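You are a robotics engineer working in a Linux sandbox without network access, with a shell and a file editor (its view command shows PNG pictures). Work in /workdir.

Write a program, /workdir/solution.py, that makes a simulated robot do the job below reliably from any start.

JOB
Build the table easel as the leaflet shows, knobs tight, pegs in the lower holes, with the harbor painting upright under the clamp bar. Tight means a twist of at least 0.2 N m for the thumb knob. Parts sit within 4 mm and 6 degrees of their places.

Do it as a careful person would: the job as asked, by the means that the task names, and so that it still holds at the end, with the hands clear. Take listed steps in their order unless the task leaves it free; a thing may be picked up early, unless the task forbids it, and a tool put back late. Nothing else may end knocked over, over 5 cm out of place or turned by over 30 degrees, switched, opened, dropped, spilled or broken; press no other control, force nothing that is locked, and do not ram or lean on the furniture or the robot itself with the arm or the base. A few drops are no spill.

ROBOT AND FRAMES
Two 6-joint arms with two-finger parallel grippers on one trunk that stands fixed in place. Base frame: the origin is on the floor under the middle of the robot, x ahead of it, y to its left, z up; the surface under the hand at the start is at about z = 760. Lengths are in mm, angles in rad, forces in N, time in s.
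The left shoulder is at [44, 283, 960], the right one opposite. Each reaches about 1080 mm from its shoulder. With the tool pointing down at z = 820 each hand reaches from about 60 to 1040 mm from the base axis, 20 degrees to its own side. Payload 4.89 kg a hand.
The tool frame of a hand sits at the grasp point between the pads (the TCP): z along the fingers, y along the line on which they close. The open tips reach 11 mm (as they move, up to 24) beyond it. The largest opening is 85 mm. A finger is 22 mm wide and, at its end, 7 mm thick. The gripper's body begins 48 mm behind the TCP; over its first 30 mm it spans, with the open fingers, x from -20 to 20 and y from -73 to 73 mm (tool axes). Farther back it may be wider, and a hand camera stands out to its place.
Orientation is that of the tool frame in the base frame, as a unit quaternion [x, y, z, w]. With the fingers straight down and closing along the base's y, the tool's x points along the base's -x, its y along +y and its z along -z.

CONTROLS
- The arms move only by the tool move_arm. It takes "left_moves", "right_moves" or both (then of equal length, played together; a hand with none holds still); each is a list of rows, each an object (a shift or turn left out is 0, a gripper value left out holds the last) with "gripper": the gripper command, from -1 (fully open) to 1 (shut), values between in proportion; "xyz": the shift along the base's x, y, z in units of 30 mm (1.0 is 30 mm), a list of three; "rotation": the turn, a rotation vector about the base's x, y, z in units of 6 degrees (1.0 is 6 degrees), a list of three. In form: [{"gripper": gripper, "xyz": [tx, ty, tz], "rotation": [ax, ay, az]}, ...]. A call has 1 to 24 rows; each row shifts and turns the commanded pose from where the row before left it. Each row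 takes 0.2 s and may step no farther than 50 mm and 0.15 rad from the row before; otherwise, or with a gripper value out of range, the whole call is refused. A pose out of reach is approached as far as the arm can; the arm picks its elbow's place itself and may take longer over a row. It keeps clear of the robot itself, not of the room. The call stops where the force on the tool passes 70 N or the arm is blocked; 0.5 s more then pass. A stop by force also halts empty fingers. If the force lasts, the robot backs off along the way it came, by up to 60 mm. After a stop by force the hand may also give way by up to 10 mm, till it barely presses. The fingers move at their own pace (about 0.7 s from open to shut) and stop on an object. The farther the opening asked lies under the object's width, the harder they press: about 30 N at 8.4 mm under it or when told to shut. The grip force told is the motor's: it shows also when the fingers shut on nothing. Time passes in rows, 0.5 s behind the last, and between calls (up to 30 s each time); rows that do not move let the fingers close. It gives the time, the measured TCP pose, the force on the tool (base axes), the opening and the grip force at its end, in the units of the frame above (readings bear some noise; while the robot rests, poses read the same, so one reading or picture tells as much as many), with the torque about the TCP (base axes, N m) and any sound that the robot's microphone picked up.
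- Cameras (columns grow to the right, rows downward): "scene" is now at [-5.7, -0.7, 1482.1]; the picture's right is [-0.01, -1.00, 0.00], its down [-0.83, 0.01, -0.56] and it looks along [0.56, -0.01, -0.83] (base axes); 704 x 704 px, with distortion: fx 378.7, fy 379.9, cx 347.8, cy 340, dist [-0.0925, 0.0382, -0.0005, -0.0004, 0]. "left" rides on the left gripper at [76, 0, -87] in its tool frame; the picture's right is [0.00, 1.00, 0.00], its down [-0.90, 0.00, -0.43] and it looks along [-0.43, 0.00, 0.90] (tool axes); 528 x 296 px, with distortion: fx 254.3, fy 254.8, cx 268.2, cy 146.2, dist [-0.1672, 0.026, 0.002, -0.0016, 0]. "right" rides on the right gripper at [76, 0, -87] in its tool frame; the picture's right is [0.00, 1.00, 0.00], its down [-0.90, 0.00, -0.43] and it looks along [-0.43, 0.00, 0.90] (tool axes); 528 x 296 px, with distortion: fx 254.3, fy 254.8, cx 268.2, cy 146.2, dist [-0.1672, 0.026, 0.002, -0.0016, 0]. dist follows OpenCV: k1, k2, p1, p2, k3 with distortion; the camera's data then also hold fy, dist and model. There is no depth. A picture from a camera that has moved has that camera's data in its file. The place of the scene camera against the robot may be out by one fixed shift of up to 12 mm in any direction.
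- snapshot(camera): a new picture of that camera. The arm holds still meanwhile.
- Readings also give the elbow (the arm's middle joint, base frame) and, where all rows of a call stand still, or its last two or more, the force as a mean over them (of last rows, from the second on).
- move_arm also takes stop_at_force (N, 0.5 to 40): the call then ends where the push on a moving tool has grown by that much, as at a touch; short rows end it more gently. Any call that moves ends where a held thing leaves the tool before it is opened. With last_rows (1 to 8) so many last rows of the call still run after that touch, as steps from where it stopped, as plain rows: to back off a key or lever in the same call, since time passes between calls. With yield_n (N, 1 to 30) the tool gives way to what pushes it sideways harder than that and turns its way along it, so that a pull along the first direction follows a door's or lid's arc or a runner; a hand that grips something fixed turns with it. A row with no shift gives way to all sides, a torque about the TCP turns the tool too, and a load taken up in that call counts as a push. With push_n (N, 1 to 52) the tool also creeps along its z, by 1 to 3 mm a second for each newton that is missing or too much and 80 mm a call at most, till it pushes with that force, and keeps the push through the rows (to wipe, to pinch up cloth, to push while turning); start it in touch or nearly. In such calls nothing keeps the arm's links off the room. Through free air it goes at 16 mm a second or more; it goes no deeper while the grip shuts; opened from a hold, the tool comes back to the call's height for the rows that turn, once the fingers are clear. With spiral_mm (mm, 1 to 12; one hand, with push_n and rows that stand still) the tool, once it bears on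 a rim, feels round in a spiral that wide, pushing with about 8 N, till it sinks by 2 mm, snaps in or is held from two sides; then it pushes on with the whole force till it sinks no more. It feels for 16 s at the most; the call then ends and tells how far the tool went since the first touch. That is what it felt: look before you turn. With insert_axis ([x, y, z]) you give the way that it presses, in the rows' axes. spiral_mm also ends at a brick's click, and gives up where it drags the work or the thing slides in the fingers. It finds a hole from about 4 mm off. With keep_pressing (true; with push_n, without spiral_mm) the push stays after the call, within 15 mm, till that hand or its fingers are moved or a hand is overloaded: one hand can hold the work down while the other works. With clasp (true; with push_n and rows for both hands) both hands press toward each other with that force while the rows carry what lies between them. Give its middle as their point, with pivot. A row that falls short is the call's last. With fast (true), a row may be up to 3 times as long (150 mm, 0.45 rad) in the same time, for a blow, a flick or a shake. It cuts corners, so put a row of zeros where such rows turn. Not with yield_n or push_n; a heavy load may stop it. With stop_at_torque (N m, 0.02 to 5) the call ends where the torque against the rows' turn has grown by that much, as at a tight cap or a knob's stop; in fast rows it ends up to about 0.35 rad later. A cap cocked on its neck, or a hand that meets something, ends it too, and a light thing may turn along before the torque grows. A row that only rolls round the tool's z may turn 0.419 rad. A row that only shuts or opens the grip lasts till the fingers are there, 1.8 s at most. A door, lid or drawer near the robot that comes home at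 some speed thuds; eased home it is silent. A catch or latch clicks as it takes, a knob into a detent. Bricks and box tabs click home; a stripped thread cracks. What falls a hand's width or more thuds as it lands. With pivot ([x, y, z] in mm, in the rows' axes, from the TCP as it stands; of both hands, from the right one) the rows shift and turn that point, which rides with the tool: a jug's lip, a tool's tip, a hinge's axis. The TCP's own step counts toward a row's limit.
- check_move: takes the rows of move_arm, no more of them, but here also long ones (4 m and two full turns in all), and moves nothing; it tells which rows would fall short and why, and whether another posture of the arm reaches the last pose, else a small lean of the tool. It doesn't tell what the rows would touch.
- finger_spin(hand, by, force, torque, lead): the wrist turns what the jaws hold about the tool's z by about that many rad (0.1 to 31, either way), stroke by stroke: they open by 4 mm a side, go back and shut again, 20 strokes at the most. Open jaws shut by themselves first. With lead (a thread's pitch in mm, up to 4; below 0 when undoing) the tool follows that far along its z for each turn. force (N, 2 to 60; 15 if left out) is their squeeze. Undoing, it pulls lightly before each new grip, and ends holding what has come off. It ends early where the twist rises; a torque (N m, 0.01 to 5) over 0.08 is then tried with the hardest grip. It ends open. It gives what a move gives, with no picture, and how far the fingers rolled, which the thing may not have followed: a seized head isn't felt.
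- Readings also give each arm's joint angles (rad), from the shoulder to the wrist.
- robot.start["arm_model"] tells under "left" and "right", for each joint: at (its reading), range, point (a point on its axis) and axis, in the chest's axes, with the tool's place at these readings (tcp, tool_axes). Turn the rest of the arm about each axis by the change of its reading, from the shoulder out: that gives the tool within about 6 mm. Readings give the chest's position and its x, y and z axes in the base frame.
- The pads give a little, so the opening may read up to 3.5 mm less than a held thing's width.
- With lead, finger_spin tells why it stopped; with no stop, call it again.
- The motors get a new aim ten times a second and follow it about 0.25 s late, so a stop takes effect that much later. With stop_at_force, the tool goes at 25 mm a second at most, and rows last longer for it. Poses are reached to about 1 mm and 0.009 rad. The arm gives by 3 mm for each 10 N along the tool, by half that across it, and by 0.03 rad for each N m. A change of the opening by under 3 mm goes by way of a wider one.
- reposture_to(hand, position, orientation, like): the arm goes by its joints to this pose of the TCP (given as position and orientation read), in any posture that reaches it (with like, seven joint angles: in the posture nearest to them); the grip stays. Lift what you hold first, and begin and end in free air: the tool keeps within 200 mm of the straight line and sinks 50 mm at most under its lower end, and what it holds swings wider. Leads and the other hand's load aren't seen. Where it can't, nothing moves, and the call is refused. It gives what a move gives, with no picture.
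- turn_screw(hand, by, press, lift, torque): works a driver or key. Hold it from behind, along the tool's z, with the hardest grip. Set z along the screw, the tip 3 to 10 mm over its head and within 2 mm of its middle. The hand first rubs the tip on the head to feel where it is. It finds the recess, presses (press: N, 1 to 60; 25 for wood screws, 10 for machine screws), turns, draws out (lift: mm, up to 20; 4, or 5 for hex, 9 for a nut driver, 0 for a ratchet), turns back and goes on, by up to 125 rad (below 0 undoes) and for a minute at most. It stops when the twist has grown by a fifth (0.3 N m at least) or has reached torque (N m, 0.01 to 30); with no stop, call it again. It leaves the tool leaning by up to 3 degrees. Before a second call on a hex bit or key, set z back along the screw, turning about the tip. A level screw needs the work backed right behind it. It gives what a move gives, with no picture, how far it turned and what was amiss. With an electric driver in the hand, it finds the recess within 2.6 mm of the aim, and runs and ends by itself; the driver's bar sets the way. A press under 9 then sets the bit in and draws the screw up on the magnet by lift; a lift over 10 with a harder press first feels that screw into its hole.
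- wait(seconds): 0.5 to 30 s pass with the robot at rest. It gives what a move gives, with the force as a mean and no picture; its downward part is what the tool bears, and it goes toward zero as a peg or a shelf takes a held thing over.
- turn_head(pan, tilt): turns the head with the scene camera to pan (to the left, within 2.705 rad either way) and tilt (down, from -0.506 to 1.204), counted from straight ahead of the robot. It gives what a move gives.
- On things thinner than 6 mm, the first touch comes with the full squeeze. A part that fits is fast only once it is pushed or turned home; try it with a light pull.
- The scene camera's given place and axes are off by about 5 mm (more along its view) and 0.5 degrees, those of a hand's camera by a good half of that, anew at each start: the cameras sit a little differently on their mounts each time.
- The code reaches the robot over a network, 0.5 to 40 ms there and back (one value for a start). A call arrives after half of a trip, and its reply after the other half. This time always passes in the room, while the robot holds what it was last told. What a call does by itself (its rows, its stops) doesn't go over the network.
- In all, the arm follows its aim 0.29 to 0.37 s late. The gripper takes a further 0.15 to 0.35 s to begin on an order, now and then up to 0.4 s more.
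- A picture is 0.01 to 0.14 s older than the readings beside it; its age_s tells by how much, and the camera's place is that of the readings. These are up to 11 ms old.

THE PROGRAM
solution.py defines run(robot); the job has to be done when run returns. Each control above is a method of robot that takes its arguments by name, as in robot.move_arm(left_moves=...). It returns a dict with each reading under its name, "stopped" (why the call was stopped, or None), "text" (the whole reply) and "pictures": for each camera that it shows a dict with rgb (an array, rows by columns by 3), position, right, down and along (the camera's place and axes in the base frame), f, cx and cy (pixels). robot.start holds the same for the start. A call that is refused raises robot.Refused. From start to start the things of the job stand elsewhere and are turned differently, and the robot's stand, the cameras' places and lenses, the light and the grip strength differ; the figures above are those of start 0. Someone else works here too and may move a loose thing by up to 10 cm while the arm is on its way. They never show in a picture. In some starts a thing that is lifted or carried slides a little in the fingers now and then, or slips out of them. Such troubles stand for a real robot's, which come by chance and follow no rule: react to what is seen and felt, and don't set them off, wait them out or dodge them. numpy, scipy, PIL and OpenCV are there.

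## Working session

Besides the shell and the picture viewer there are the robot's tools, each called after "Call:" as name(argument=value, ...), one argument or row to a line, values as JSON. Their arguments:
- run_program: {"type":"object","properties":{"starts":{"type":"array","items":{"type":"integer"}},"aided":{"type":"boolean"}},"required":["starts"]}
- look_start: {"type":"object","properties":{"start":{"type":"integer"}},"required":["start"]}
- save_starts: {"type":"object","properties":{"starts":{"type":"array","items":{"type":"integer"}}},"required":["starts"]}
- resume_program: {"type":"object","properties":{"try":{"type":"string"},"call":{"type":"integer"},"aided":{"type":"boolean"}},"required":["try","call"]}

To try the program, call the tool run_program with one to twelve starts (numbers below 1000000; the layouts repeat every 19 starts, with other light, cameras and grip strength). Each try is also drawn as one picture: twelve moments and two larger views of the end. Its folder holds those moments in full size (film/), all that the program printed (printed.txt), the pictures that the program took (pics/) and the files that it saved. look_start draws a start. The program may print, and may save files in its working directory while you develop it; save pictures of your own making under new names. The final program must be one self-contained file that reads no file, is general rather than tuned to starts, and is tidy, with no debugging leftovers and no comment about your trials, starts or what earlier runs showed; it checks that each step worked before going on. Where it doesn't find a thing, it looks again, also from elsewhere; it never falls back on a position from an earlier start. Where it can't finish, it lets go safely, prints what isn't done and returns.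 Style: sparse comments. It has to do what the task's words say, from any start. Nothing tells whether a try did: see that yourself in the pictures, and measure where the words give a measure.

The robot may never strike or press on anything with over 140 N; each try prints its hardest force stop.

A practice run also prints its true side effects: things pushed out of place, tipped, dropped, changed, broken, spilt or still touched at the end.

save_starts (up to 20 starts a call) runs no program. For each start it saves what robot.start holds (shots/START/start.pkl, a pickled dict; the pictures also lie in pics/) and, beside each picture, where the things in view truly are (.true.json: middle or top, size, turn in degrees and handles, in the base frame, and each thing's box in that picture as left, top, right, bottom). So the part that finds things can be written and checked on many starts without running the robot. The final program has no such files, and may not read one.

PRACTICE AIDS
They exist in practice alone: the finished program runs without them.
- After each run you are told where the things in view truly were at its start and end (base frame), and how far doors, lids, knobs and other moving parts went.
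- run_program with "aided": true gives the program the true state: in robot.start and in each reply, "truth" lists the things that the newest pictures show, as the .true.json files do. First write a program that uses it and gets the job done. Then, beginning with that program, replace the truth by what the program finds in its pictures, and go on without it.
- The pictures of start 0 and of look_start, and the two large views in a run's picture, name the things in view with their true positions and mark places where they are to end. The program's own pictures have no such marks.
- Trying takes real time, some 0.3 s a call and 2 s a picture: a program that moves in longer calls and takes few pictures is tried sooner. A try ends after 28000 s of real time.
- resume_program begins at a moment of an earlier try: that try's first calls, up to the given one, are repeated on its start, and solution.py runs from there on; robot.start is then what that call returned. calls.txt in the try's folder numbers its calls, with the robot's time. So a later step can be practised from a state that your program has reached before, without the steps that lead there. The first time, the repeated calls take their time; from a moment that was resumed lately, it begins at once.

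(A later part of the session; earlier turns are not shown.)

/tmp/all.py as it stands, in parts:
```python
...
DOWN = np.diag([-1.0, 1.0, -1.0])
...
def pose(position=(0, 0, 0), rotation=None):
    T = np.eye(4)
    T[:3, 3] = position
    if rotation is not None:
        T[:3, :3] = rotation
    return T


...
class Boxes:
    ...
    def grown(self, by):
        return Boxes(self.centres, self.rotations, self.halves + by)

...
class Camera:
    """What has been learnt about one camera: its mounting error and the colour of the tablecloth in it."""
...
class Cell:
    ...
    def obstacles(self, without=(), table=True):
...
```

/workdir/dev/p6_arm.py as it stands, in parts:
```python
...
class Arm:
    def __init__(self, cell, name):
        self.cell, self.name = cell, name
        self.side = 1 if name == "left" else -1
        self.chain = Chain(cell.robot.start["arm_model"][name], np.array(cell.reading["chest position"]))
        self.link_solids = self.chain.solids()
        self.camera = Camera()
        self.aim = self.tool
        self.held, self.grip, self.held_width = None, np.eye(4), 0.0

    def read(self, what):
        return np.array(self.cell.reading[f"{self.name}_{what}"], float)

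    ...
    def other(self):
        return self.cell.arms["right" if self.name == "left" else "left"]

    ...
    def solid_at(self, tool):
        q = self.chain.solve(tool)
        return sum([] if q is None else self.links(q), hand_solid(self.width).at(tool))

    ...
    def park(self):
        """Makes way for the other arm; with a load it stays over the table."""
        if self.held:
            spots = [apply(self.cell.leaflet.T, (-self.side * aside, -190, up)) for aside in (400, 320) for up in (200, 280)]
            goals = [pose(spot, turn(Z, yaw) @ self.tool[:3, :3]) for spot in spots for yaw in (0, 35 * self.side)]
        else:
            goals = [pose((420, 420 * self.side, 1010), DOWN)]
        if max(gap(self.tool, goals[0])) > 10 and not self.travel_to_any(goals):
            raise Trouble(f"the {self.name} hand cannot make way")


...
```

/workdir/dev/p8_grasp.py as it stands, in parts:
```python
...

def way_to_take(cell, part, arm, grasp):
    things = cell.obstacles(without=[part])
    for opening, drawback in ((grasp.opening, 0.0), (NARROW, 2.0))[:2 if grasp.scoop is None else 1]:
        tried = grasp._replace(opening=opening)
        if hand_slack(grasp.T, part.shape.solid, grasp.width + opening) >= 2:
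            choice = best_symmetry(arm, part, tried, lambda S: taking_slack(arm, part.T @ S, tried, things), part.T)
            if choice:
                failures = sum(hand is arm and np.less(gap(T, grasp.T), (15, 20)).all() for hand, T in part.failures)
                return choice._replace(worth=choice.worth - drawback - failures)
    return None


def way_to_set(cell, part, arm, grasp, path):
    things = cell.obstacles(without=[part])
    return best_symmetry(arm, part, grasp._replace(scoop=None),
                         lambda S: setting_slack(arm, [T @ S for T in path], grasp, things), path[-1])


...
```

```bash
cd /workdir; export OMP_NUM_THREADS=1; python - <<'E'
s=open('dev/p6_arm.py').read()
s=s.replace("""        self.camera = Camera()
        self.aim = self.tool
""","""        self.camera = Camera()
        self.aim, self.parking = self.tool, pose((420, 420 * self.side, 1010), DOWN)
        self.parked = self.solid_at(self.parking).grown(14)
""")
s=s.replace("goals = [pose((420, 420 * self.side, 1010), DOWN)]","goals = [self.parking]")
open('dev/p6_arm.py','w').write(s)
s=open('dev/p8_grasp.py').read()
s=s.replace("""def way_to_take(cell, part, arm, grasp):
    things = cell.obstacles(without=[part])
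""","""def way_to_take(cell, part, arm, grasp):
    things = cell.obstacles(without=[part]) + arm.other.parked
""")
s=s.replace("""def way_to_set(cell, part, arm, grasp, path):
    things = cell.obstacles(without=[part])
""","""def way_to_set(cell, part, arm, grasp, path):
    things = cell.obstacles(without=[part]) + arm.other.parked
""")
open('dev/p8_grasp.py','w').write(s)
E
(nohup python dev/dry.py 14 13 1 4 12 16 17 8 9 > /tmp/dry1.txt 2>&1 &) ; (nohup python dev/dry.py 0 2 3 5 6 10 11 15 7 18 > /tmp/dry2.txt 2>&1 &); ls runs/012*/ | head -100; grep -v "^\." runs/012_start0/printed.txt | cut -c1-170 | head -150
```

```text
calls.txt
done.txt
film
film.png
fit_0326_track_0.jpg
fit_0326_track_0.pkl
fit_0326_track_1.jpg
fit_0326_track_1.pkl
fit_0334_track_3.jpg
fit_0334_track_3.pkl
fit_0338_lastlook_3.jpg
fit_0338_lastlook_3.pkl
fit_0342_lastlook_3.jpg
fit_0342_lastlook_3.pkl
fit_0360_grip_3.jpg
fit_0360_grip_3.pkl
fit_0360_still_1.jpg
fit_0360_still_1.pkl
fit_0367_grip_3.jpg
fit_0367_grip_3.pkl
fit_0367_still_1.jpg
fit_0367_still_1.pkl
fit_0381_seat_3.jpg
fit_0381_seat_3.pkl
fit_0390_track_0.jpg
fit_0390_track_0.pkl
fit_0390_track_1.jpg
fit_0390_track_1.pkl
fit_0397_track_4.jpg
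fit_0397_track_4.pkl
fit_0402_lastlook_4.jpg
fit_0402_lastlook_4.pkl
fit_0406_lastlook_4.jpg
fit_0406_lastlook_4.pkl
fit_0422_grip_4.jpg
fit_0422_grip_4.pkl
fit_0422_still_1.jpg
fit_0422_still_1.pkl
fit_0426_grip_4.jpg
fit_0426_grip_4.pkl
fit_0426_still_1.jpg
fit_0426_still_1.pkl
fit_0441_seat_4.jpg
fit_0441_seat_4.pkl
fit_0450_track_0.jpg
fit_0450_track_0.pkl
fit_0450_track_3.jpg
fit_0450_track_3.pkl
fit_0457_track_8.jpg
fit_0457_track_8.pkl
fit_0461_lastlook_8.jpg
fit_0461_lastlook_8.pkl
fit_0465_lastlook_8.jpg
fit_0465_lastlook_8.pkl
fit_0479_grip_8.jpg
fit_0479_grip_8.pkl
fit_0479_still_3.jpg
fit_0479_still_3.pkl
fit_0483_grip_8.jpg
fit_0483_grip_8.pkl
fit_0483_still_3.jpg
fit_0483_still_3.pkl
fit_0488_grip_8.jpg
fit_0488_grip_8.pkl
fit_0488_still_3.jpg
fit_0488_still_3.pkl
fit_0504_seat_8.jpg
fit_0504_seat_8.pkl
fit_0514_seat_8.jpg
fit_0514_seat_8.pkl
fit_0514_track_0.jpg
fit_0514_track_0.pkl
fit_0522_track_0.jpg
fit_0522_track_0.pkl
fit_0522_track_4.jpg
fit_0522_track_4.pkl
fit_0529_track_9.jpg
fit_0529_track_9.pkl
fit_0534_lastlook_9.jpg
fit_0534_lastlook_9.pkl
fit_0538_lastlook_9.jpg
fit_0538_lastlook_9.pkl
fit_0556_grip_9.jpg
fit_0556_grip_9.pkl
fit_0556_still_4.jpg
fit_0556_still_4.pkl
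fit_0562_grip_9.jpg
fit_0562_grip_9.pkl
fit_0562_still_4.jpg
fit_0562_still_4.pkl
fit_0604_seat_9.jpg
fit_0604_seat_9.pkl
fit_0612_seat_9.jpg
fit_0612_seat_9.pkl
fit_0612_track_0.jpg
fit_0612_track_0.pkl
fit_0618_track_0.jpg
fit_0618_track_0.pkl
fit_0618_track_4.jpg
fit_0618_track_4.pkl
[318 962s] == checkpoint post
[326 985s] track base sup 0.62 weak 0.59 len 2128 d=[-1.9 -2.   0.2] r=[-0.   0.   0.3]
[326 985s] track socket rail sup 0.54 weak 0.51 len 897 d=[ 0.3 -0.7 -0.5] r=[ 0.7 -0.1 -0. ]
[334 1004s] track post sup 0.87 weak 0.83 len 1286 d=[0.3 0.3 0.1] r=[ 0.1 -0.2  1.6]
[334 1004s] plan post left 0.65 0.00 [  0.  -16.5 149.5] r=[-90.7  90.7  52.4] None
[338 1018s] last look post sup 0.92 weak 0.91 len 618 d=[-0.6  1.3  0.4] r=[ 0.2 -0.1 -0.1]
[342 1022s] last look post sup 0.92 weak 0.92 len 645 d=[-0.   0.1 -0.2] r=[ 0. -0. -0.]
[347 1030s] descent None [1.92 0.32]
[350 1033s] shut 22.00 22 [0.  0.6 0.5]
[353 1037s] == checkpoint lifted post
[360 1058s] grip post sup 0.79 weak 0.69 len 679 d=[-0.8 -1.  -0.5] r=[-0.1  0.1 -0.1]
[360 1058s] still socket rail sup 0.57 weak 0.52 len 239 d=[ 0.1  0.9 -0.4] r=[ 0.   0.  -0.1]
[360 1058s] align 2.12 [-2.73 -1.93 41.37] 0.45
[367 1065s] grip post sup 0.77 weak 0.69 len 672 d=[-0.1  0.1 -0.3] r=[ 0.1  0.  -0.2]
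[367 1065s] still socket rail sup 0.54 weak 0.50 len 218 d=[-0.2  0.1 -0.1] r=[ 0.   0.  -0.1]
[367 1065s] align 0.29 [0.23 0.57 8.96] 0.23
[368 1068s] == checkpoint aligned post
[371 1074s] enter 0.00 0 None [-0.41  0.24 -6.66] [-0.4 -0.4 -1. ] [-0.01 -0.02  0.01]
[372 1076s] slide None [-0.55  0.43  5.56] [ 0.3 -2.   0. ] [-0.14 -0.03  0.04]
[373 1080s] home stopped [-0.37  0.64 -1.18] [ 1.  -1.4  1.1] [-0.04 -0.02 -0.01]
[381 1087s] seat post sup 0.80 weak 0.76 len 823 d=[ 0.4 -0.2 -1.3] r=[-0.9 -0.2 -0. ]
[381 1087s] result [ 0.35 -0.21 -1.25] 0.95
[382 1089s] == checkpoint post
[390 1110s] track base sup 0.68 weak 0.65 len 2144 d=[-0.2 -0.1 -0.2] r=[-0.  -0.1  0.2]
[390 1110s] track socket rail sup 0.49 weak 0.46 len 804 d=[ 0.4 -1.2  0.6] r=[-0.2 -0.  -0. ]
[397 1128s] track post sup 0.85 weak 0.82 len 1334 d=[ 0.4 -0.3  0.1] r=[0.  0.1 3.8]
[397 1128s] plan post left 1.39 0.00 [  0.  -16.5 149.5] r=[-90.7  90.7  52.4] None
[402 1139s] last look post sup 0.91 weak 0.90 len 633 d=[-0.3  0.9  0.1] r=[ 0.2  0.1 -0. ]
[406 1144s] last look post sup 0.90 weak 0.89 len 643 d=[ 0.1  0.7 -0.1] r=[ 0.2 -0.1 -0. ]
[410 1150s] descent None [1.13 0.24]
[412 1153s] shut 21.80 22 [-0.3 -0.5 -0.5]
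[415 1157s] == checkpoint lifted post
[422 1172s] grip post sup 0.76 weak 0.71 len 722 d=[-0.9 -1.6 -0.9] r=[-0.2  0.2 -0.3]
[422 1172s] still socket rail sup 0.65 weak 0.59 len 265 d=[ 0.7  0.6 -0.2] r=[0. 0. 0.]
[422 1172s] align 2.78 [-2.34 -0.63 40.53] 0.57
[426 1175s] grip post sup 0.76 weak 0.68 len 718 d=[ 0.3  0.2 -0.1] r=[-0.  -0.1 -0.2]
[426 1175s] still socket rail sup 0.65 weak 0.59 len 242 d=[ 0.2 -0.  -0.1] r=[0. 0. 0.]
[426 1175s] align 0.26 [-0.02 -0.05  9.3 ] 0.29
[427 1178s] == checkpoint aligned post
[431 1184s] enter 0.00 0 stopped [-0.63  0.33 -4.84] [ 0.9 -0.6  0.1] [-0.08 -0.06 -0.03]
[432 1187s] slide None [-0.62  0.16  7.84] [ 2.8 -0.3  4.5] [-0.01 -0.07 -0.09]
[433 1191s] home stopped [-0.4   2.02 -1.49] [ 2.8 -0.2  1. ] [-0.03 -0.21  0.  ]
[441 1197s] seat post sup 0.82 weak 0.77 len 872 d=[-0.8  0.4 -1. ] r=[-0.7  0.2 -0.3]
[441 1197s] result [-0.77  0.43 -1.04] 0.77
[442 1200s] == checkpoint peg
[450 1219s] track base sup 0.72 weak 0.68 len 1460 d=[0.9 0.6 0.1] r=[ 0.  -0.  -0.1]
[450 1219s] track post sup 0.77 weak 0.74 len 666 d=[-0.7 -0.1  0.7] r=[ 0.2  0.1 -0.3]
[457 1236s] track peg sup 0.71 weak 0.66 len 349 d=[-0.1 -0.3 -0.2] r=[ 2.2  0.2 -0.3]
[457 1236s] plan peg right 1.30 0.43 [  0.  -22.   22.3] r=[-115.2  115.2   22.4] None
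[461 1247s] last look peg sup 0.61 weak 0.54 len 160 d=[ 0.   0.4 -0. ] r=[-0.4  0.  -0.2]
[465 1251s] last look peg sup 0.59 weak 0.55 len 182 d=[-0.1  0.5 -0. ] r=[-0.6  0.  -0.1]
[468 1256s] descent None [1.34 0.22]
[470 1259s] shut 15.00 15 [ 0.1  0.1 -0.8]
[473 1263s] == checkpoint lifted peg
[479 1276s] grip peg sup 0.48 weak 0.34 len 192 d=[1.3 2.4 0.7] r=[-0.4 -0.1 -0.3]
[479 1276s] still post sup 0.77 weak 0.74 len 425 d=[ 0.2  0.3 -0.1] r=[-0. -0.  0.]
[479 1276s] align 2.43 [ 1.4  -0.39 40.46] 0.55
[483 1280s] grip peg sup 0.61 weak 0.53 len 185 d=[-0.  -1.2  0.5] r=[-0.  -0.   0.7]
[483 1280s] still post sup 0.75 weak 0.70 len 424 d=[-0.1 -0.   0.2] r=[-0.  0.  0.]
[483 1280s] align 1.24 [-0.22  0.89  9.97] 0.80
[488 1285s] grip peg sup 0.55 weak 0.44 len 181 d=[-0.3  0.8 -0.4] r=[ 0.2 -0.   0.1]
[488 1285s] still post sup 0.75 weak 0.65 len 411 d=[ 0.1  0.  -0. ] r=[-0. -0.  0.]
[488 1285s] align 0.92 [ 0.07 -0.43  3.28] 0.15
[489 1287s] == checkpoint aligned peg
[494 1294s] enter 0.00 0 stopped [-0.58 -1.06 -4.9 ] [-1.1 -0.4 -0.9] [0.04 0.03 0.03]
[495 1296s] slide None [-0.25 -0.64  5.83] [ 0.8 -0.2 -0.1] [-0.02 -0.01  0.04]
[496 1300s] home stopped [-0.16 -0.33 -2.28] [-0.6  0.   0. ] [0.03 0.03 0.07]
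[504 1306s] seat peg sup 0.37 weak 0.27 len 175 d=[-0.4  1.  -2.3] r=[ 0.5 -0.  -0.4]
[514 1335s] track base sup 0.69 weak 0.65 len 1481 d=[ 0.2 -0.  -0.2] r=[-0.  0. -0.]
[514 1335s] seat peg sup 0.43 weak 0.37 len 203 d=[-0.4 -1.3 -1.3] r=[1.3 0.1 0.8]
[514 1335s] result [-0.45 -1.33  1.34] 1.55
[515 1337s] == checkpoint peg
[522 1351s] track base sup 0.72 weak 0.66 len 1449 d=[ 0.5 -0.1  0.2] r=[0.  0.  0.1]
[522 1351s] track post sup 0.77 weak 0.73 len 685 d=[-0.5 -0.8  0.6] r=[-0.1 -0.1  0.1]
[529 1367s] track peg sup 0.70 weak 0.59 len 340 d=[-0.   0.3  0.1] r=[ 1.6  0.1 -0.6]
[529 1367s] plan peg right 1.67 0.43 [  0.  -22.   22.3] r=[-115.2  115.2   22.4] None
[534 1385s] last look peg sup 0.56 weak 0.45 len 159 d=[ 0.1  0.  -0.1] r=[-0.3 -0.   0. ]
[538 1389s] last look peg sup 0.55 weak 0.50 len 182 d=[ 0.1  0.1 -0.2] r=[-0.5  0.  -0.1]
[543 1397s] descent None [1.11 0.15]
[547 1401s] shut 14.70 15 [-0.3  0.1 -1.3]
[550 1405s] == checkpoint lifted peg
[556 1420s] grip peg sup 0.60 weak 0.47 len 180 d=[-0.7 -0.  -0.2] r=[-4.3  0.1 -1.8]
[556 1420s] still post sup 0.69 weak 0.65 len 286 d=[-0.4 -0.7 -0. ] r=[-0.1  0.  -0. ]
[556 1420s] align 0.67 [ 0.45 -1.02 40.37] 4.62
[562 1426s] grip peg sup 0.56 weak 0.54 len 177 d=[ 0.2 -0.4  0.1] r=[-0.1 -0.   0. ]
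[562 1426s] still post sup 0.61 weak 0.52 len 297 d=[ 0.2 -0.3  0.1] r=[-0.1  0.  -0.1]
[562 1426s] align 0.19 [-0.24 -0.2   8.81] 0.27
[563 1428s] == checkpoint aligned peg
[568 1435s] enter 0.00 0 stopped [ 1.2  -0.4  -1.21] [-0.4  0.  -0.7] [0.   0.05 0.  ]
[574 1442s] enter 0.90 0 stopped [ 1.41  0.54 -0.58] [-1.1  0.2 -0.5] [0.02 0.03 0.02]
[577 1447s] enter 0.90 1 stopped [ 0.28  0.7  -0.57] [-0.7 -0.6 -0.5] [ 0.    0.01 -0.03]
[583 1454s] enter 0.90 2 stopped [-0.93  0.72 -0.38] [-1.   0.5 -1.7] [ 0.02  0.03 -0.06]
[589 1462s] enter 0.90 3 stopped [-0.87 -1.49 -3.5 ] [0.  0.  0.4] [ 0.    0.01 -0.03]
[594 1470s] enter 0.90 4 None [-0.33 -1.24 -6.82] [-1.5 -0.7 -1.9] [-0.01  0.09  0.07]
[595 1472s] slide None [-0.18 -0.81  5.8 ] [-0.3  0.3 -0.4] [ 0.03  0.   -0.01]
[596 1474s] home stopped [-0.3  -1.1   0.12] [-0.3  0.4  1.8] [0.01 0.   0.01]
[604 1481s] seat peg sup 0.38 weak 0.35 len 164 d=[ 0.2 -0.5 -1.6] r=[ 0.1  0.  -0.5]
[612 1502s] track base sup 0.66 weak 0.63 len 1700 d=[-1.4 -0.6 -0.5] r=[ 0.  -0.1 -0.1]
[612 1502s] seat peg sup 0.36 weak 0.19 len 233 d=[ 1.2  0.4 -1.4] r=[ 0.5 -0.  -1.3]
[618 1511s] track base sup 0.64 weak 0.61 len 1701 d=[ 0.4  0.1 -0. ] r=[ 0. -0.  0.]
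[618 1511s] track post sup 0.57 weak 0.46 len 744 d=[0.8 1.  0.1] r=[-0.1 -0.1 -0.2]
[631 1539s] refind peg None [659.6  43.1 775. ] r=[-0.  0. 90.]
[671 1622s] refind peg sup 0.64 weak 0.64 len 59 d=[ 594.7 -257.1   -3.6] r=[-10.6   1.9 -11.5]
[678 1644s] track peg sup 0.10 weak 0.08 len 371 d=[ 2.1 -2.1 -0.5] r=[ 0.9 -0.  -1.2]
[692 1674s] refind peg None [916.8 638.3 775. ] r=[-0.  0. 90.]
[732 1756s] refind peg None [916.8 638.3 775. ] r=[-0.  0. 90.]
[774 1847s] refind peg sup 0.49 weak 0.43 len 34 d=[-661.4  164.8   -1.4] r=[  -0.1  -17.  -174. ]
[781 1872s] track peg sup 0.10 weak 0.09 len 274 d=[-3.8  1.6  0.9] r=[ 0.5 -0.   0.5]
[796 1912s] refind peg None [757.9 -22.8 775. ] r=[-0.  0. 90.]
[835 1989s] refind peg sup 0.49 weak 0.35 len 88 d=[ 656.4 -146.3   -1.4] r=[-10.3   0.1  -7.8]
[842 2013s] track peg sup 0.08 weak 0.05 len 375 d=[ 1.1 -0.2  2.6] r=[ 0.8  0.  -2. ]
Trying again: the peg is not clearly to be seen.
[843 2015s] == checkpoint trouble
[843 2015s] GAVE UP the peg is not in its place
[844 2016s] == checkpoint ledge
[852 2035s] track base sup 0.66 weak 0.66 len 1032 d=[ 0.3 -0.1 -0.3] r=[-0.   0.   0.1]
[852 2035s] track post sup 0.72 weak 0.64 len 332 d=[-0.1 -0.3 -0.5] r=[-0.2  0.1  0. ]
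[852 2035s] track post sup 0.58 weak 0.51 len 383 d=[-0.2  0.  -0.3] r=[ 0.1 -0.  -0.1]
[859 2053s] track ledge sup 0.78 weak 0.77 len 2127 d=[-0.2 -0.4 -0.4] r=[-1.4 -0.1 -0.2]
[859 2053s] plan ledge left 1.50 3.28 [-88.7  -7.   20.8] r=[169.1   0.   61.6] None
[863 2063s] last look ledge sup 0.84 weak 0.74 len 551 d=[-0.1 -0.7 -0. ] r=[0.3 0.1 0.2]
[867 2067s] last look ledge sup 0.80 weak 0.61 len 619 d=[-0.2  0.   0.1] r=[ 0.3 -0.1 -0. ]
[872 2075s] descent None [1.29 0.33]
[875 2079s] shut 44.90 45 [-0.1  0.6  0. ]
[878 2083s] == checkpoint lifted ledge
[885 2099s] grip ledge sup 0.62 weak 0.33 len 1176 d=[-0.6 -0.9  1.3] r=[-0.5  0.2 -0.3]
[885 2099s] still post sup 0.79 weak 0.74 len 315 d=[0.7 0.6 0.4] r=[0. 0. 0.]
[885 2099s] still post sup 0.74 weak 0.66 len 305 d=[0.9 0.8 0.3] r=[ 0.  0. -0.]
[885 2099s] align 2.31 [-2.45 -3.04 42.6 ] 0.42
[890 2105s] grip ledge sup 0.63 weak 0.50 len 1282 d=[ 1.2 -0.1 -0.3] r=[-0.  -0.2  0.1]
[890 2105s] still post sup 0.77 weak 0.77 len 276 d=[0.1 0.4 0.2] r=[0. 0. 0.]
[890 2105s] still post sup 0.68 weak 0.60 len 272 d=[-0.1  0.3  0.1] r=[ 0.  0. -0.]
[890 2105s] align 1.23 [ 1.45 -0.58  8.36] 0.27
[895 2109s] grip ledge sup 0.61 weak 0.48 len 1263 d=[-0.3  0.1 -0.1] r=[ 0.  -0.1 -0.1]
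[895 2109s] still post sup 0.79 weak 0.77 len 266 d=[-0.   0.3  0.1] r=[0. 0. 0.]
[895 2109s] still post sup 0.68 weak 0.60 len 264 d=[-0.1  0.2  0. ] r=[-0.  0.  0.]
[895 2109s] align 0.33 [0.26 0.29 4.27] 0.30
[896 2111s] == checkpoint aligned ledge
[901 2119s] enter 0.00 0 None [-0.39 -0.86 -5.45] [-1.2  0.6 -1.2] [ 0.06 -0.01 -0.13]
[903 2130s] slide stopped [-0.45 -1.59 20.57] [-3.6  0.6 -1.6] [ 0.1   0.04 -0.11]
[904 2132s] home stopped [-1.52 -1.82 17.95] [-3.6 -0.7  0.9] [ 0.02  0.08 -0.25]
[912 2140s] seat ledge sup 0.55 weak 0.47 len 512 d=[ 0.1 -2.   0.3] r=[-1.2  0.2  0.1]
[912 2140s] result [ 0.12 -2.    0.26] 1.20
[913 2145s] == checkpoint painting
[921 2165s] track base sup 0.71 weak 0.69 len 958 d=[0.2 0.9 0.7] r=[0. 0. 0.]
[921 2165s] track post sup 0.80 weak 0.71 len 491 d=[-0.9 -1.6  0. ] r=[-0.  0.  0.]
[921 2165s] track post sup 0.78 weak 0.67 len 493 d=[-0.5 -1.9  0.3] r=[-0.1 -0.1  0.1]
[928 2183s] track painting sup 0.62 weak 0.54 len 2479 d=[-0.3 -0.3 -0.1] r=[-0.6 -1.  -0.2]
[928 2183s] plan painting right 0.71 1.00 [-94.5   0.    2. ] r=[69.3 69.3 69.3] [ 0.  60.5  2. ] r=[   0.   127.3 -127.3]
[933 2197s] last look painting sup 0.58 weak 0.41 len 839 d=[1.1 0.1 0.5] r=[ 1.   1.2 -0.2]
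```

```bash
cd /workdir; grep -v "^\." runs/006_start0/printed.txt | cut -c1-420 | grep -n "spin\|touch\|knob\|checkpoint\|search" | head -60; grep -v "^\." runs/012_start0/printed.txt | cut -c1-170 | sed -n '151,260p'; cat /tmp/dry1.txt /tmp/dry2.txt
```

```text
1:[90 215s] == checkpoint socket rail
8:[114 257s] == checkpoint held socket rail
27:[171 342s] == checkpoint knob
28:[182 370s] identify knob sup 0.60 weak 0.55 len 553 d=[ 0.4 -0.6  0. ] r=[-4.4 -0.8  2.7]
29:[182 370s] plan knob right 5.60 0.00 [[ 0.    0.   -1.  ]
31:[187 382s] track knob sup 0.60 weak 0.55 len 113 d=[-0.1  0.1  0. ] r=[ 0. -0.  0.]
34:[206 408s] == checkpoint held knob
36:[220 435s] grip knob sup 0.27 weak 0.23 len 252 d=[ 0.6 -2.7  0.8] r=[-7.3 -0.1  0. ]
39:[228 443s] grip knob sup 0.28 weak 0.22 len 245 d=[ 0.4 -1.4  0.6] r=[-3.3  0.   0. ]
42:[234 453s] touch stopped in row 12 (right hand): the force on the tool changed by as much as was asked; the commanded pose now lies on the row's line, as far along as the tool got 7.54 [ 0.7 -0.6  0.4]
140:[246 652s] track knob sup 0.48 weak 0.28 len 190 d=[ 0.9 -1.   0.3] r=[ 0.3  1.2 -0.1]
142:[247 654s] == checkpoint knob
143:[259 681s] identify knob sup 0.48 weak 0.43 len 533 d=[-0.5 -1.4  0.1] r=[  -5.7   -8.2 -169.6]
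144:[259 681s] plan knob right 5.69 0.00 [[ 0.    0.   -1.  ]
146:[264 692s] track knob sup 0.62 weak 0.52 len 130 d=[-0.3  0.4 -0. ] r=[ 0.2  0.  -0. ]
149:[283 717s] == checkpoint held knob
151:[298 759s] grip knob sup 0.39 weak 0.31 len 255 d=[ 0.4 -0.4  0.3] r=[ 1.4  0.8 -0. ]
154:[304 769s] touch stopped in row 12 (right hand): the force on the tool changed by as much as was asked; the commanded pose now lies on the row's line, as far along as the tool got 5.05 [-1.   0.6 -3.7]
252:[316 966s] track knob sup 0.40 weak 0.36 len 192 d=[ 0.2  0.3 -0.5] r=[-0.  -0.7 -0.3]
254:[317 967s] == checkpoint post
261:[352 1040s] == checkpoint held post
269:    fit = self.search_table(part, views) if stage else search(
273:  File "solution.py", line 877, in search
[937 2201s] last look painting sup 0.57 weak 0.40 len 807 d=[0.9 0.2 0.3] r=[-1.4  0.7  0.5]
[940 2208s] scoop down None [-0.78 -9.63 -3.45] [-0.1 -1.1  0.2]
[942 2212s] scoop in None [-0.38  0.17 -2.95] [-0.2  0.5 -0.3]
[946 2214s] scoop shut 7.90 [0.  1.1 1.6]
[947 2219s] scoop up 4.10 [-0.3 -0.1 -0.3]
[950 2223s] == checkpoint lifted painting
[962 2248s] grip painting sup 0.53 weak 0.44 len 2528 d=[-1.  -0.2 -0.7] r=[ 0.7  0.3 -0.7]
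[967 2257s] grip painting sup 0.53 weak 0.46 len 1777 d=[ 1.3 -0.1 -1.3] r=[-0.6  0.7 -0.3]
[971 2266s] descent None [1.05 0.34]
[976 2272s] shut 4.00 4 [0.8 0.4 0.2]
[988 2305s] grip painting sup 0.38 weak 0.38 len 941 d=[-1.3 -5.6 -0.4] r=[ 0.5 -0.3  0.5]
[988 2305s] still post sup 0.31 weak 0.21 len 184 d=[ 0.1 -0.   0. ] r=[0. 0. 0.]
[988 2305s] still post sup 0.63 weak 0.54 len 152 d=[ 0.1 -0.2 -0.4] r=[ 0. -0.  0.]
[988 2305s] align 0.26 [ 3.02 -1.07 44.5 ] 0.29
[993 2310s] grip painting sup 0.46 weak 0.41 len 1193 d=[-0.8 -0.4  0.3] r=[ 0.  -0.1  0.7]
[993 2310s] still post sup 0.17 weak 0.15 len 71 d=[ 0.1 -0.1 -0. ] r=[-0.  0. -0.]
[994 2312s] == checkpoint aligned painting
Trying again: the easel has moved.
[996 2315s] == checkpoint trouble
[1004 2334s] track base sup 0.68 weak 0.65 len 1177 d=[0.2 0.2 0.1] r=[ 0.  0. -0.]
[1004 2334s] track post sup 0.80 weak 0.68 len 472 d=[-0.1 -0.1  0.1] r=[-0.1  0.   0.1]
[1004 2334s] track post sup 0.77 weak 0.61 len 474 d=[-0.3  0.   0.2] r=[-0.2  0.1  0.1]
[1013 2358s] grip painting sup 0.41 weak 0.40 len 926 d=[-0.5  0.7 -0. ] r=[-0.1 -0.1 -0.1]
[1013 2358s] still post sup 0.31 weak 0.21 len 172 d=[-0.1 -0.1 -0. ] r=[ 0. -0.  0.]
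[1013 2358s] still post sup 0.56 weak 0.47 len 148 d=[-0.1 -0.4 -0.5] r=[ 0. -0.  0.]
[1013 2358s] align 0.39 [ 0.27  1.15 41.94] 0.56
[1017 2362s] grip painting sup 0.47 weak 0.36 len 1196 d=[-0.1 -0.1 -0.1] r=[ 0.   0.1 -0.3]
[1017 2362s] still post sup 0.17 weak 0.15 len 72 d=[ 0.  -0.4 -0. ] r=[ 0. -0. -0.]
[1018 2364s] == checkpoint aligned painting
Trying again: the easel has moved.
[1020 2367s] == checkpoint trouble
[1020 2367s] GAVE UP there is no place to put the painting down
[1021 2372s] == checkpoint clamp bar
[1031 2399s] track base sup 0.75 weak 0.75 len 871 d=[-0.  -0.1 -0.8] r=[-0. -0.  0.]
[1031 2399s] track post sup 0.68 weak 0.50 len 335 d=[ 0.2  0.4 -0.3] r=[ 0.1 -0.1 -0. ]
[1031 2399s] track post sup 0.75 weak 0.57 len 336 d=[ 0.4  1.1 -0. ] r=[ 0.2 -0.   0.1]
[1038 2415s] track clamp bar sup 0.61 weak 0.53 len 1409 d=[-0.3  0.3 -0.2] r=[ 0.4  0.1 -0.2]
[1038 2415s] plan clamp bar right 1.31 0.50 [ 4.2 -5.1 22.5] r=[178.5   0.  -23.5] None
[1042 2420s] last look clamp bar sup 0.54 weak 0.49 len 747 d=[-0.4 -0.5 -0.4] r=[-0.3  0.4  0.2]
[1046 2424s] last look clamp bar sup 0.61 weak 0.58 len 884 d=[ 0.1 -0.1 -0.1] r=[-0.5  0.1  0. ]
[1049 2430s] descent None [1.1  0.11]
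[1053 2435s] shut 41.20 40.80 [ 1.  -0.2  0. ]
[1056 2439s] == checkpoint lifted clamp bar
[1063 2455s] grip clamp bar sup 0.57 weak 0.52 len 1372 d=[-0.2 -0.4  0.8] r=[-0.  -0.3 -0.2]
[1063 2455s] still post sup 0.58 weak 0.55 len 201 d=[-0.2 -0.1 -0.6] r=[ 0.  0. -0.]
[1063 2455s] still post sup 0.77 weak 0.73 len 215 d=[-0.4  0.  -0.5] r=[ 0. -0. -0.]
[1063 2455s] align 1.38 [ 0.33 -0.71 42.36] 0.22
[1067 2459s] grip clamp bar sup 0.57 weak 0.53 len 1323 d=[-0.   0.3 -1. ] r=[-0.1  0.4  0.1]
[1067 2459s] still post sup 0.55 weak 0.53 len 164 d=[-0.   0.2  0.1] r=[ 0. -0.  0.]
[1067 2459s] still post sup 0.77 weak 0.74 len 178 d=[-0.   0.1  0.1] r=[ 0. -0. -0.]
[1067 2459s] align 1.11 [0.24 0.04 8.35] 0.53
[1071 2462s] grip clamp bar sup 0.56 weak 0.51 len 1320 d=[-0.4 -0.2  0.6] r=[-0.1 -0.   0. ]
[1071 2462s] still post sup 0.55 weak 0.53 len 157 d=[0.1 0.1 0. ] r=[-0. -0.  0.]
[1071 2462s] still post sup 0.78 weak 0.76 len 170 d=[0.  0.1 0.1] r=[ 0. -0. -0.]
[1071 2462s] align 0.73 [-0.22 -0.52  5.18] 0.15
[1072 2464s] == checkpoint aligned clamp bar
[1077 2471s] enter 0.00 0 None [-0.66  0.34 -6.7 ] [-1.2 -0.5 -0.8] [-0.03  0.04  0.01]
[1078 2475s] slide None [0.21 0.16 6.04] [-2.7 -0.6  2.1] [-0.01  0.02  0.06]
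[1079 2479s] home None [-1.06 -0.08 -9.36] [-1.3  0.4  0.8] [0.03 0.06 0.06]
[1087 2485s] seat clamp bar sup 0.08 weak 0.03 len 960 d=[ 1.1 -0.8 -1.1] r=[-0.9 -1.  -0.1]
[1097 2512s] track base sup 0.70 weak 0.68 len 820 d=[ 0.1 -0.2  0.4] r=[-0.  -0.  -0.1]
[1097 2512s] seat clamp bar sup 0.08 weak 0.05 len 1099 d=[-2.6  1.2  8.9] r=[0.8 0.5 1. ]
[1104 2528s] track base sup 0.74 weak 0.73 len 887 d=[-0.2 -0.1 -0.3] r=[ 0.  -0.   0.1]
[1104 2528s] track post sup 0.67 weak 0.46 len 328 d=[ 0.9  1.5 -1.1] r=[0. 0. 0.]
[1104 2528s] track post sup 0.74 weak 0.54 len 336 d=[ 0.1 -0.5  0.5] r=[0.  0.2 0.1]
[1121 2576s] refind clamp bar None [689.2   9.1 771. ] r=[0. 0. 0.]
[1142 2619s] refind clamp bar None [689.2   9.1 771. ] r=[0. 0. 0.]
[1162 2664s] refind clamp bar None [689.2   9.1 771. ] r=[0. 0. 0.]
Trying again: the clamp bar is not to be found.
[1163 2670s] == checkpoint trouble
[1170 2690s] GAVE UP the clamp bar is not in its place
[1171 2691s] == checkpoint top rail
[1181 2719s] track base sup 0.73 weak 0.71 len 882 d=[ 0.   0.2 -0. ] r=[-0. -0. -0.]
[1181 2719s] track post sup 0.68 weak 0.48 len 325 d=[ 0.   0.3 -0. ] r=[ 0.1  0.  -0. ]
[1181 2719s] track post sup 0.72 weak 0.54 len 342 d=[-0.1 -0.   0.4] r=[0.  0.1 0.1]
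[1189 2744s] track top rail sup 0.67 weak 0.59 len 962 d=[ 0.3 -1.8 -0.6] r=[-4.2 -0.1 -0.3]
[1189 2744s] plan top rail right 1.40 0.67 [-6.6  0.  29.2] r=[177.3   0.   31.3] None
[1193 2753s] last look top rail sup 0.93 weak 0.91 len 459 d=[-0.2 -0.6 -0.1] r=[ 0.2 -0.1  0.3]
[1197 2758s] last look top rail sup 0.91 weak 0.91 len 531 d=[-0.1 -0.2 -0. ] r=[ 0.1 -0.   0.1]
[1202 2766s] descent None [0.91 0.56]
[1204 2768s] shut 28.10 28 [-0.8  0.5  0.3]
[1207 2772s] == checkpoint lifted top rail
[1215 2793s] grip top rail sup 0.65 weak 0.55 len 648 d=[ 1.5  0.2 -0.7] r=[-0.5  0.   0.3]
[1215 2793s] still post sup 0.72 weak 0.67 len 258 d=[-0.9  0.2 -0.4] r=[ 0.  0. -0.]
[1215 2793s] still post sup 0.76 weak 0.70 len 273 d=[-0.4 -0.1 -0.5] r=[0. 0. 0.]
[1215 2793s] align 2.04 [ 3.68  2.41 41.27] 0.50
[1220 2798s] grip top rail sup 0.64 weak 0.54 len 592 d=[-0.2 -0.1 -0.2] r=[-0.3 -0.1 -0. ]
[1220 2798s] still post sup 0.64 weak 0.39 len 258 d=[-0.1 -0.  -0.3] r=[ 0.  0. -0.]
[1220 2798s] still post sup 0.74 weak 0.60 len 259 d=[-0.   0.1 -0.1] r=[ 0. -0.  0.]
[1220 2798s] align 0.22 [ 0.41 -0.21  9.32] 0.11
[1221 2800s] == checkpoint aligned top rail
[1224 2805s] enter 0.00 0 None [-0.47 -0.5  -7.41] [-0.2 -0.3 -0.4] [-0.03  0.02 -0.01]
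[1225 2809s] home stopped [-1.35 -1.3   0.48] [ 0.1 -0.3  0.3] [-0.04  0.01  0.  ]
[1233 2815s] seat top rail sup 0.71 weak 0.63 len 782 d=[-0.8 -0.   0.5] r=[-0.6  0.  -0.8]
[1233 2815s] result [-0.81 -0.02  0.48] 0.96
[1234 2817s] == checkpoint end
[1237 2830s] cpu 258.26
```

```bash
cd /workdir; sed -n '43,47p' runs/006_start0/printed.txt | cut -c1-900; grep -n "rolled" runs/006_start0/printed.txt | cut -c1-700; grep -n "stopped" runs/006_start0/printed.txt | cut -c1-500; sed -n '236,250p' runs/006_start0/calls.txt | cut -c1-200; sed -n '34,42p;148,154p' runs/006_start0/printed.txt | cut -c1-200;  cat /tmp/dry1.txt /tmp/dry2.txt
```

```text
[239 514s] time: 514.7
left_position: [418.6, 419.5, 1011.2]
left_orientation: [0.001, 1.0, 0.001, 0.0]
left_contact_force: [0.9, -0.2, 0.0]
left_mean force: [-0.23, 0.15, 0.07]
65:fingers rolled: 12.008
89:fingers rolled: 12.008
113:fingers rolled: 12.008
137:fingers rolled: 4.538
177:fingers rolled: 12.008
201:fingers rolled: 12.008
225:fingers rolled: 12.008
249:fingers rolled: 4.887
24:[164 335s] home stopped in row 10 (left hand): the force on the tool changed by as much as was asked; the commanded pose now lies on the row's line, as far along as the tool got 0.87 [0.8 0.1 1.1] [-0.18 -0.11 -0.02]
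42:[234 453s] touch stopped in row 12 (right hand): the force on the tool changed by as much as was asked; the commanded pose now lies on the row's line, as far along as the tool got 7.54 [ 0.7 -0.6  0.4]
139:stopped: the twist at the wrist rose to the torque asked for
154:[304 769s] touch stopped in row 12 (right hand): the force on the tool changed by as much as was asked; the commanded pose now lies on the row's line, as far along as the tool got 5.05 [-1.   0.6 -3.7]
251:stopped: the twist at the wrist rose to the torque asked for
236 455.0 s snapshot
237 460.6 s move_arm
238 461.9 s move_arm
239 514.7 s finger_spin
240 560.4 s finger_spin
241 613.5 s finger_spin
242 650.5 s finger_spin
243 651.8 s move_arm
244 652.9 s wait
245 652.9 s snapshot
246 652.9 s snapshot
247 654.0 s wait
248 655.7 s move_arm
249 662.0 s move_arm
250 663.0 s wait
[206 408s] == checkpoint held knob
[215 427s] track base sup 0.59 weak 0.45 len 2044 d=[-0.6 -0.3 -0. ] r=[-0.2  0.2  0.1]
[220 435s] grip knob sup 0.27 weak 0.23 len 252 d=[ 0.6 -2.7  0.8] r=[-7.3 -0.1  0. ]
[220 435s] still base sup 0.53 weak 0.31 len 2165 d=[ 0.5  0.4 -0. ] r=[ 0.4  0.1 -0.1]
[220 435s] align 2.89 0.26 13.64
[228 443s] grip knob sup 0.28 weak 0.22 len 245 d=[ 0.4 -1.4  0.6] r=[-3.3  0.   0. ]
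[228 443s] still base sup 0.52 weak 0.31 len 2123 d=[0.3 0.6 0.1] r=[ 0.3 -0.  -0.1]
[228 443s] align 0.34 0.23 6.84
[234 453s] touch stopped in row 12 (right hand): the force on the tool changed by as much as was asked; the commanded pose now lies on the row's line, as far along as the tool got 7.54 [ 0.7 -0.6  0.4
[280 714s] shut 26.70 26 [-0.2 -0.1  0.4]
[283 717s] == checkpoint held knob
[290 733s] track base sup 0.62 weak 0.55 len 1770 d=[ 1.3 -0.7 -0. ] r=[ 0.2 -0.1 -0.2]
[298 759s] grip knob sup 0.39 weak 0.31 len 255 d=[ 0.4 -0.4  0.3] r=[ 1.4  0.8 -0. ]
[298 759s] still base sup 0.57 weak 0.47 len 1630 d=[ 0.2 -0.1  0.2] r=[ 0.3  0.1 -0.1]
[298 759s] align 0.20 0.36 14.45
[304 769s] touch stopped in row 12 (right hand): the force on the tool changed by as much as was asked; the commanded pose now lies on the row's line, as far along as the tool got 5.05 [-1.   0.6 -3.7
```

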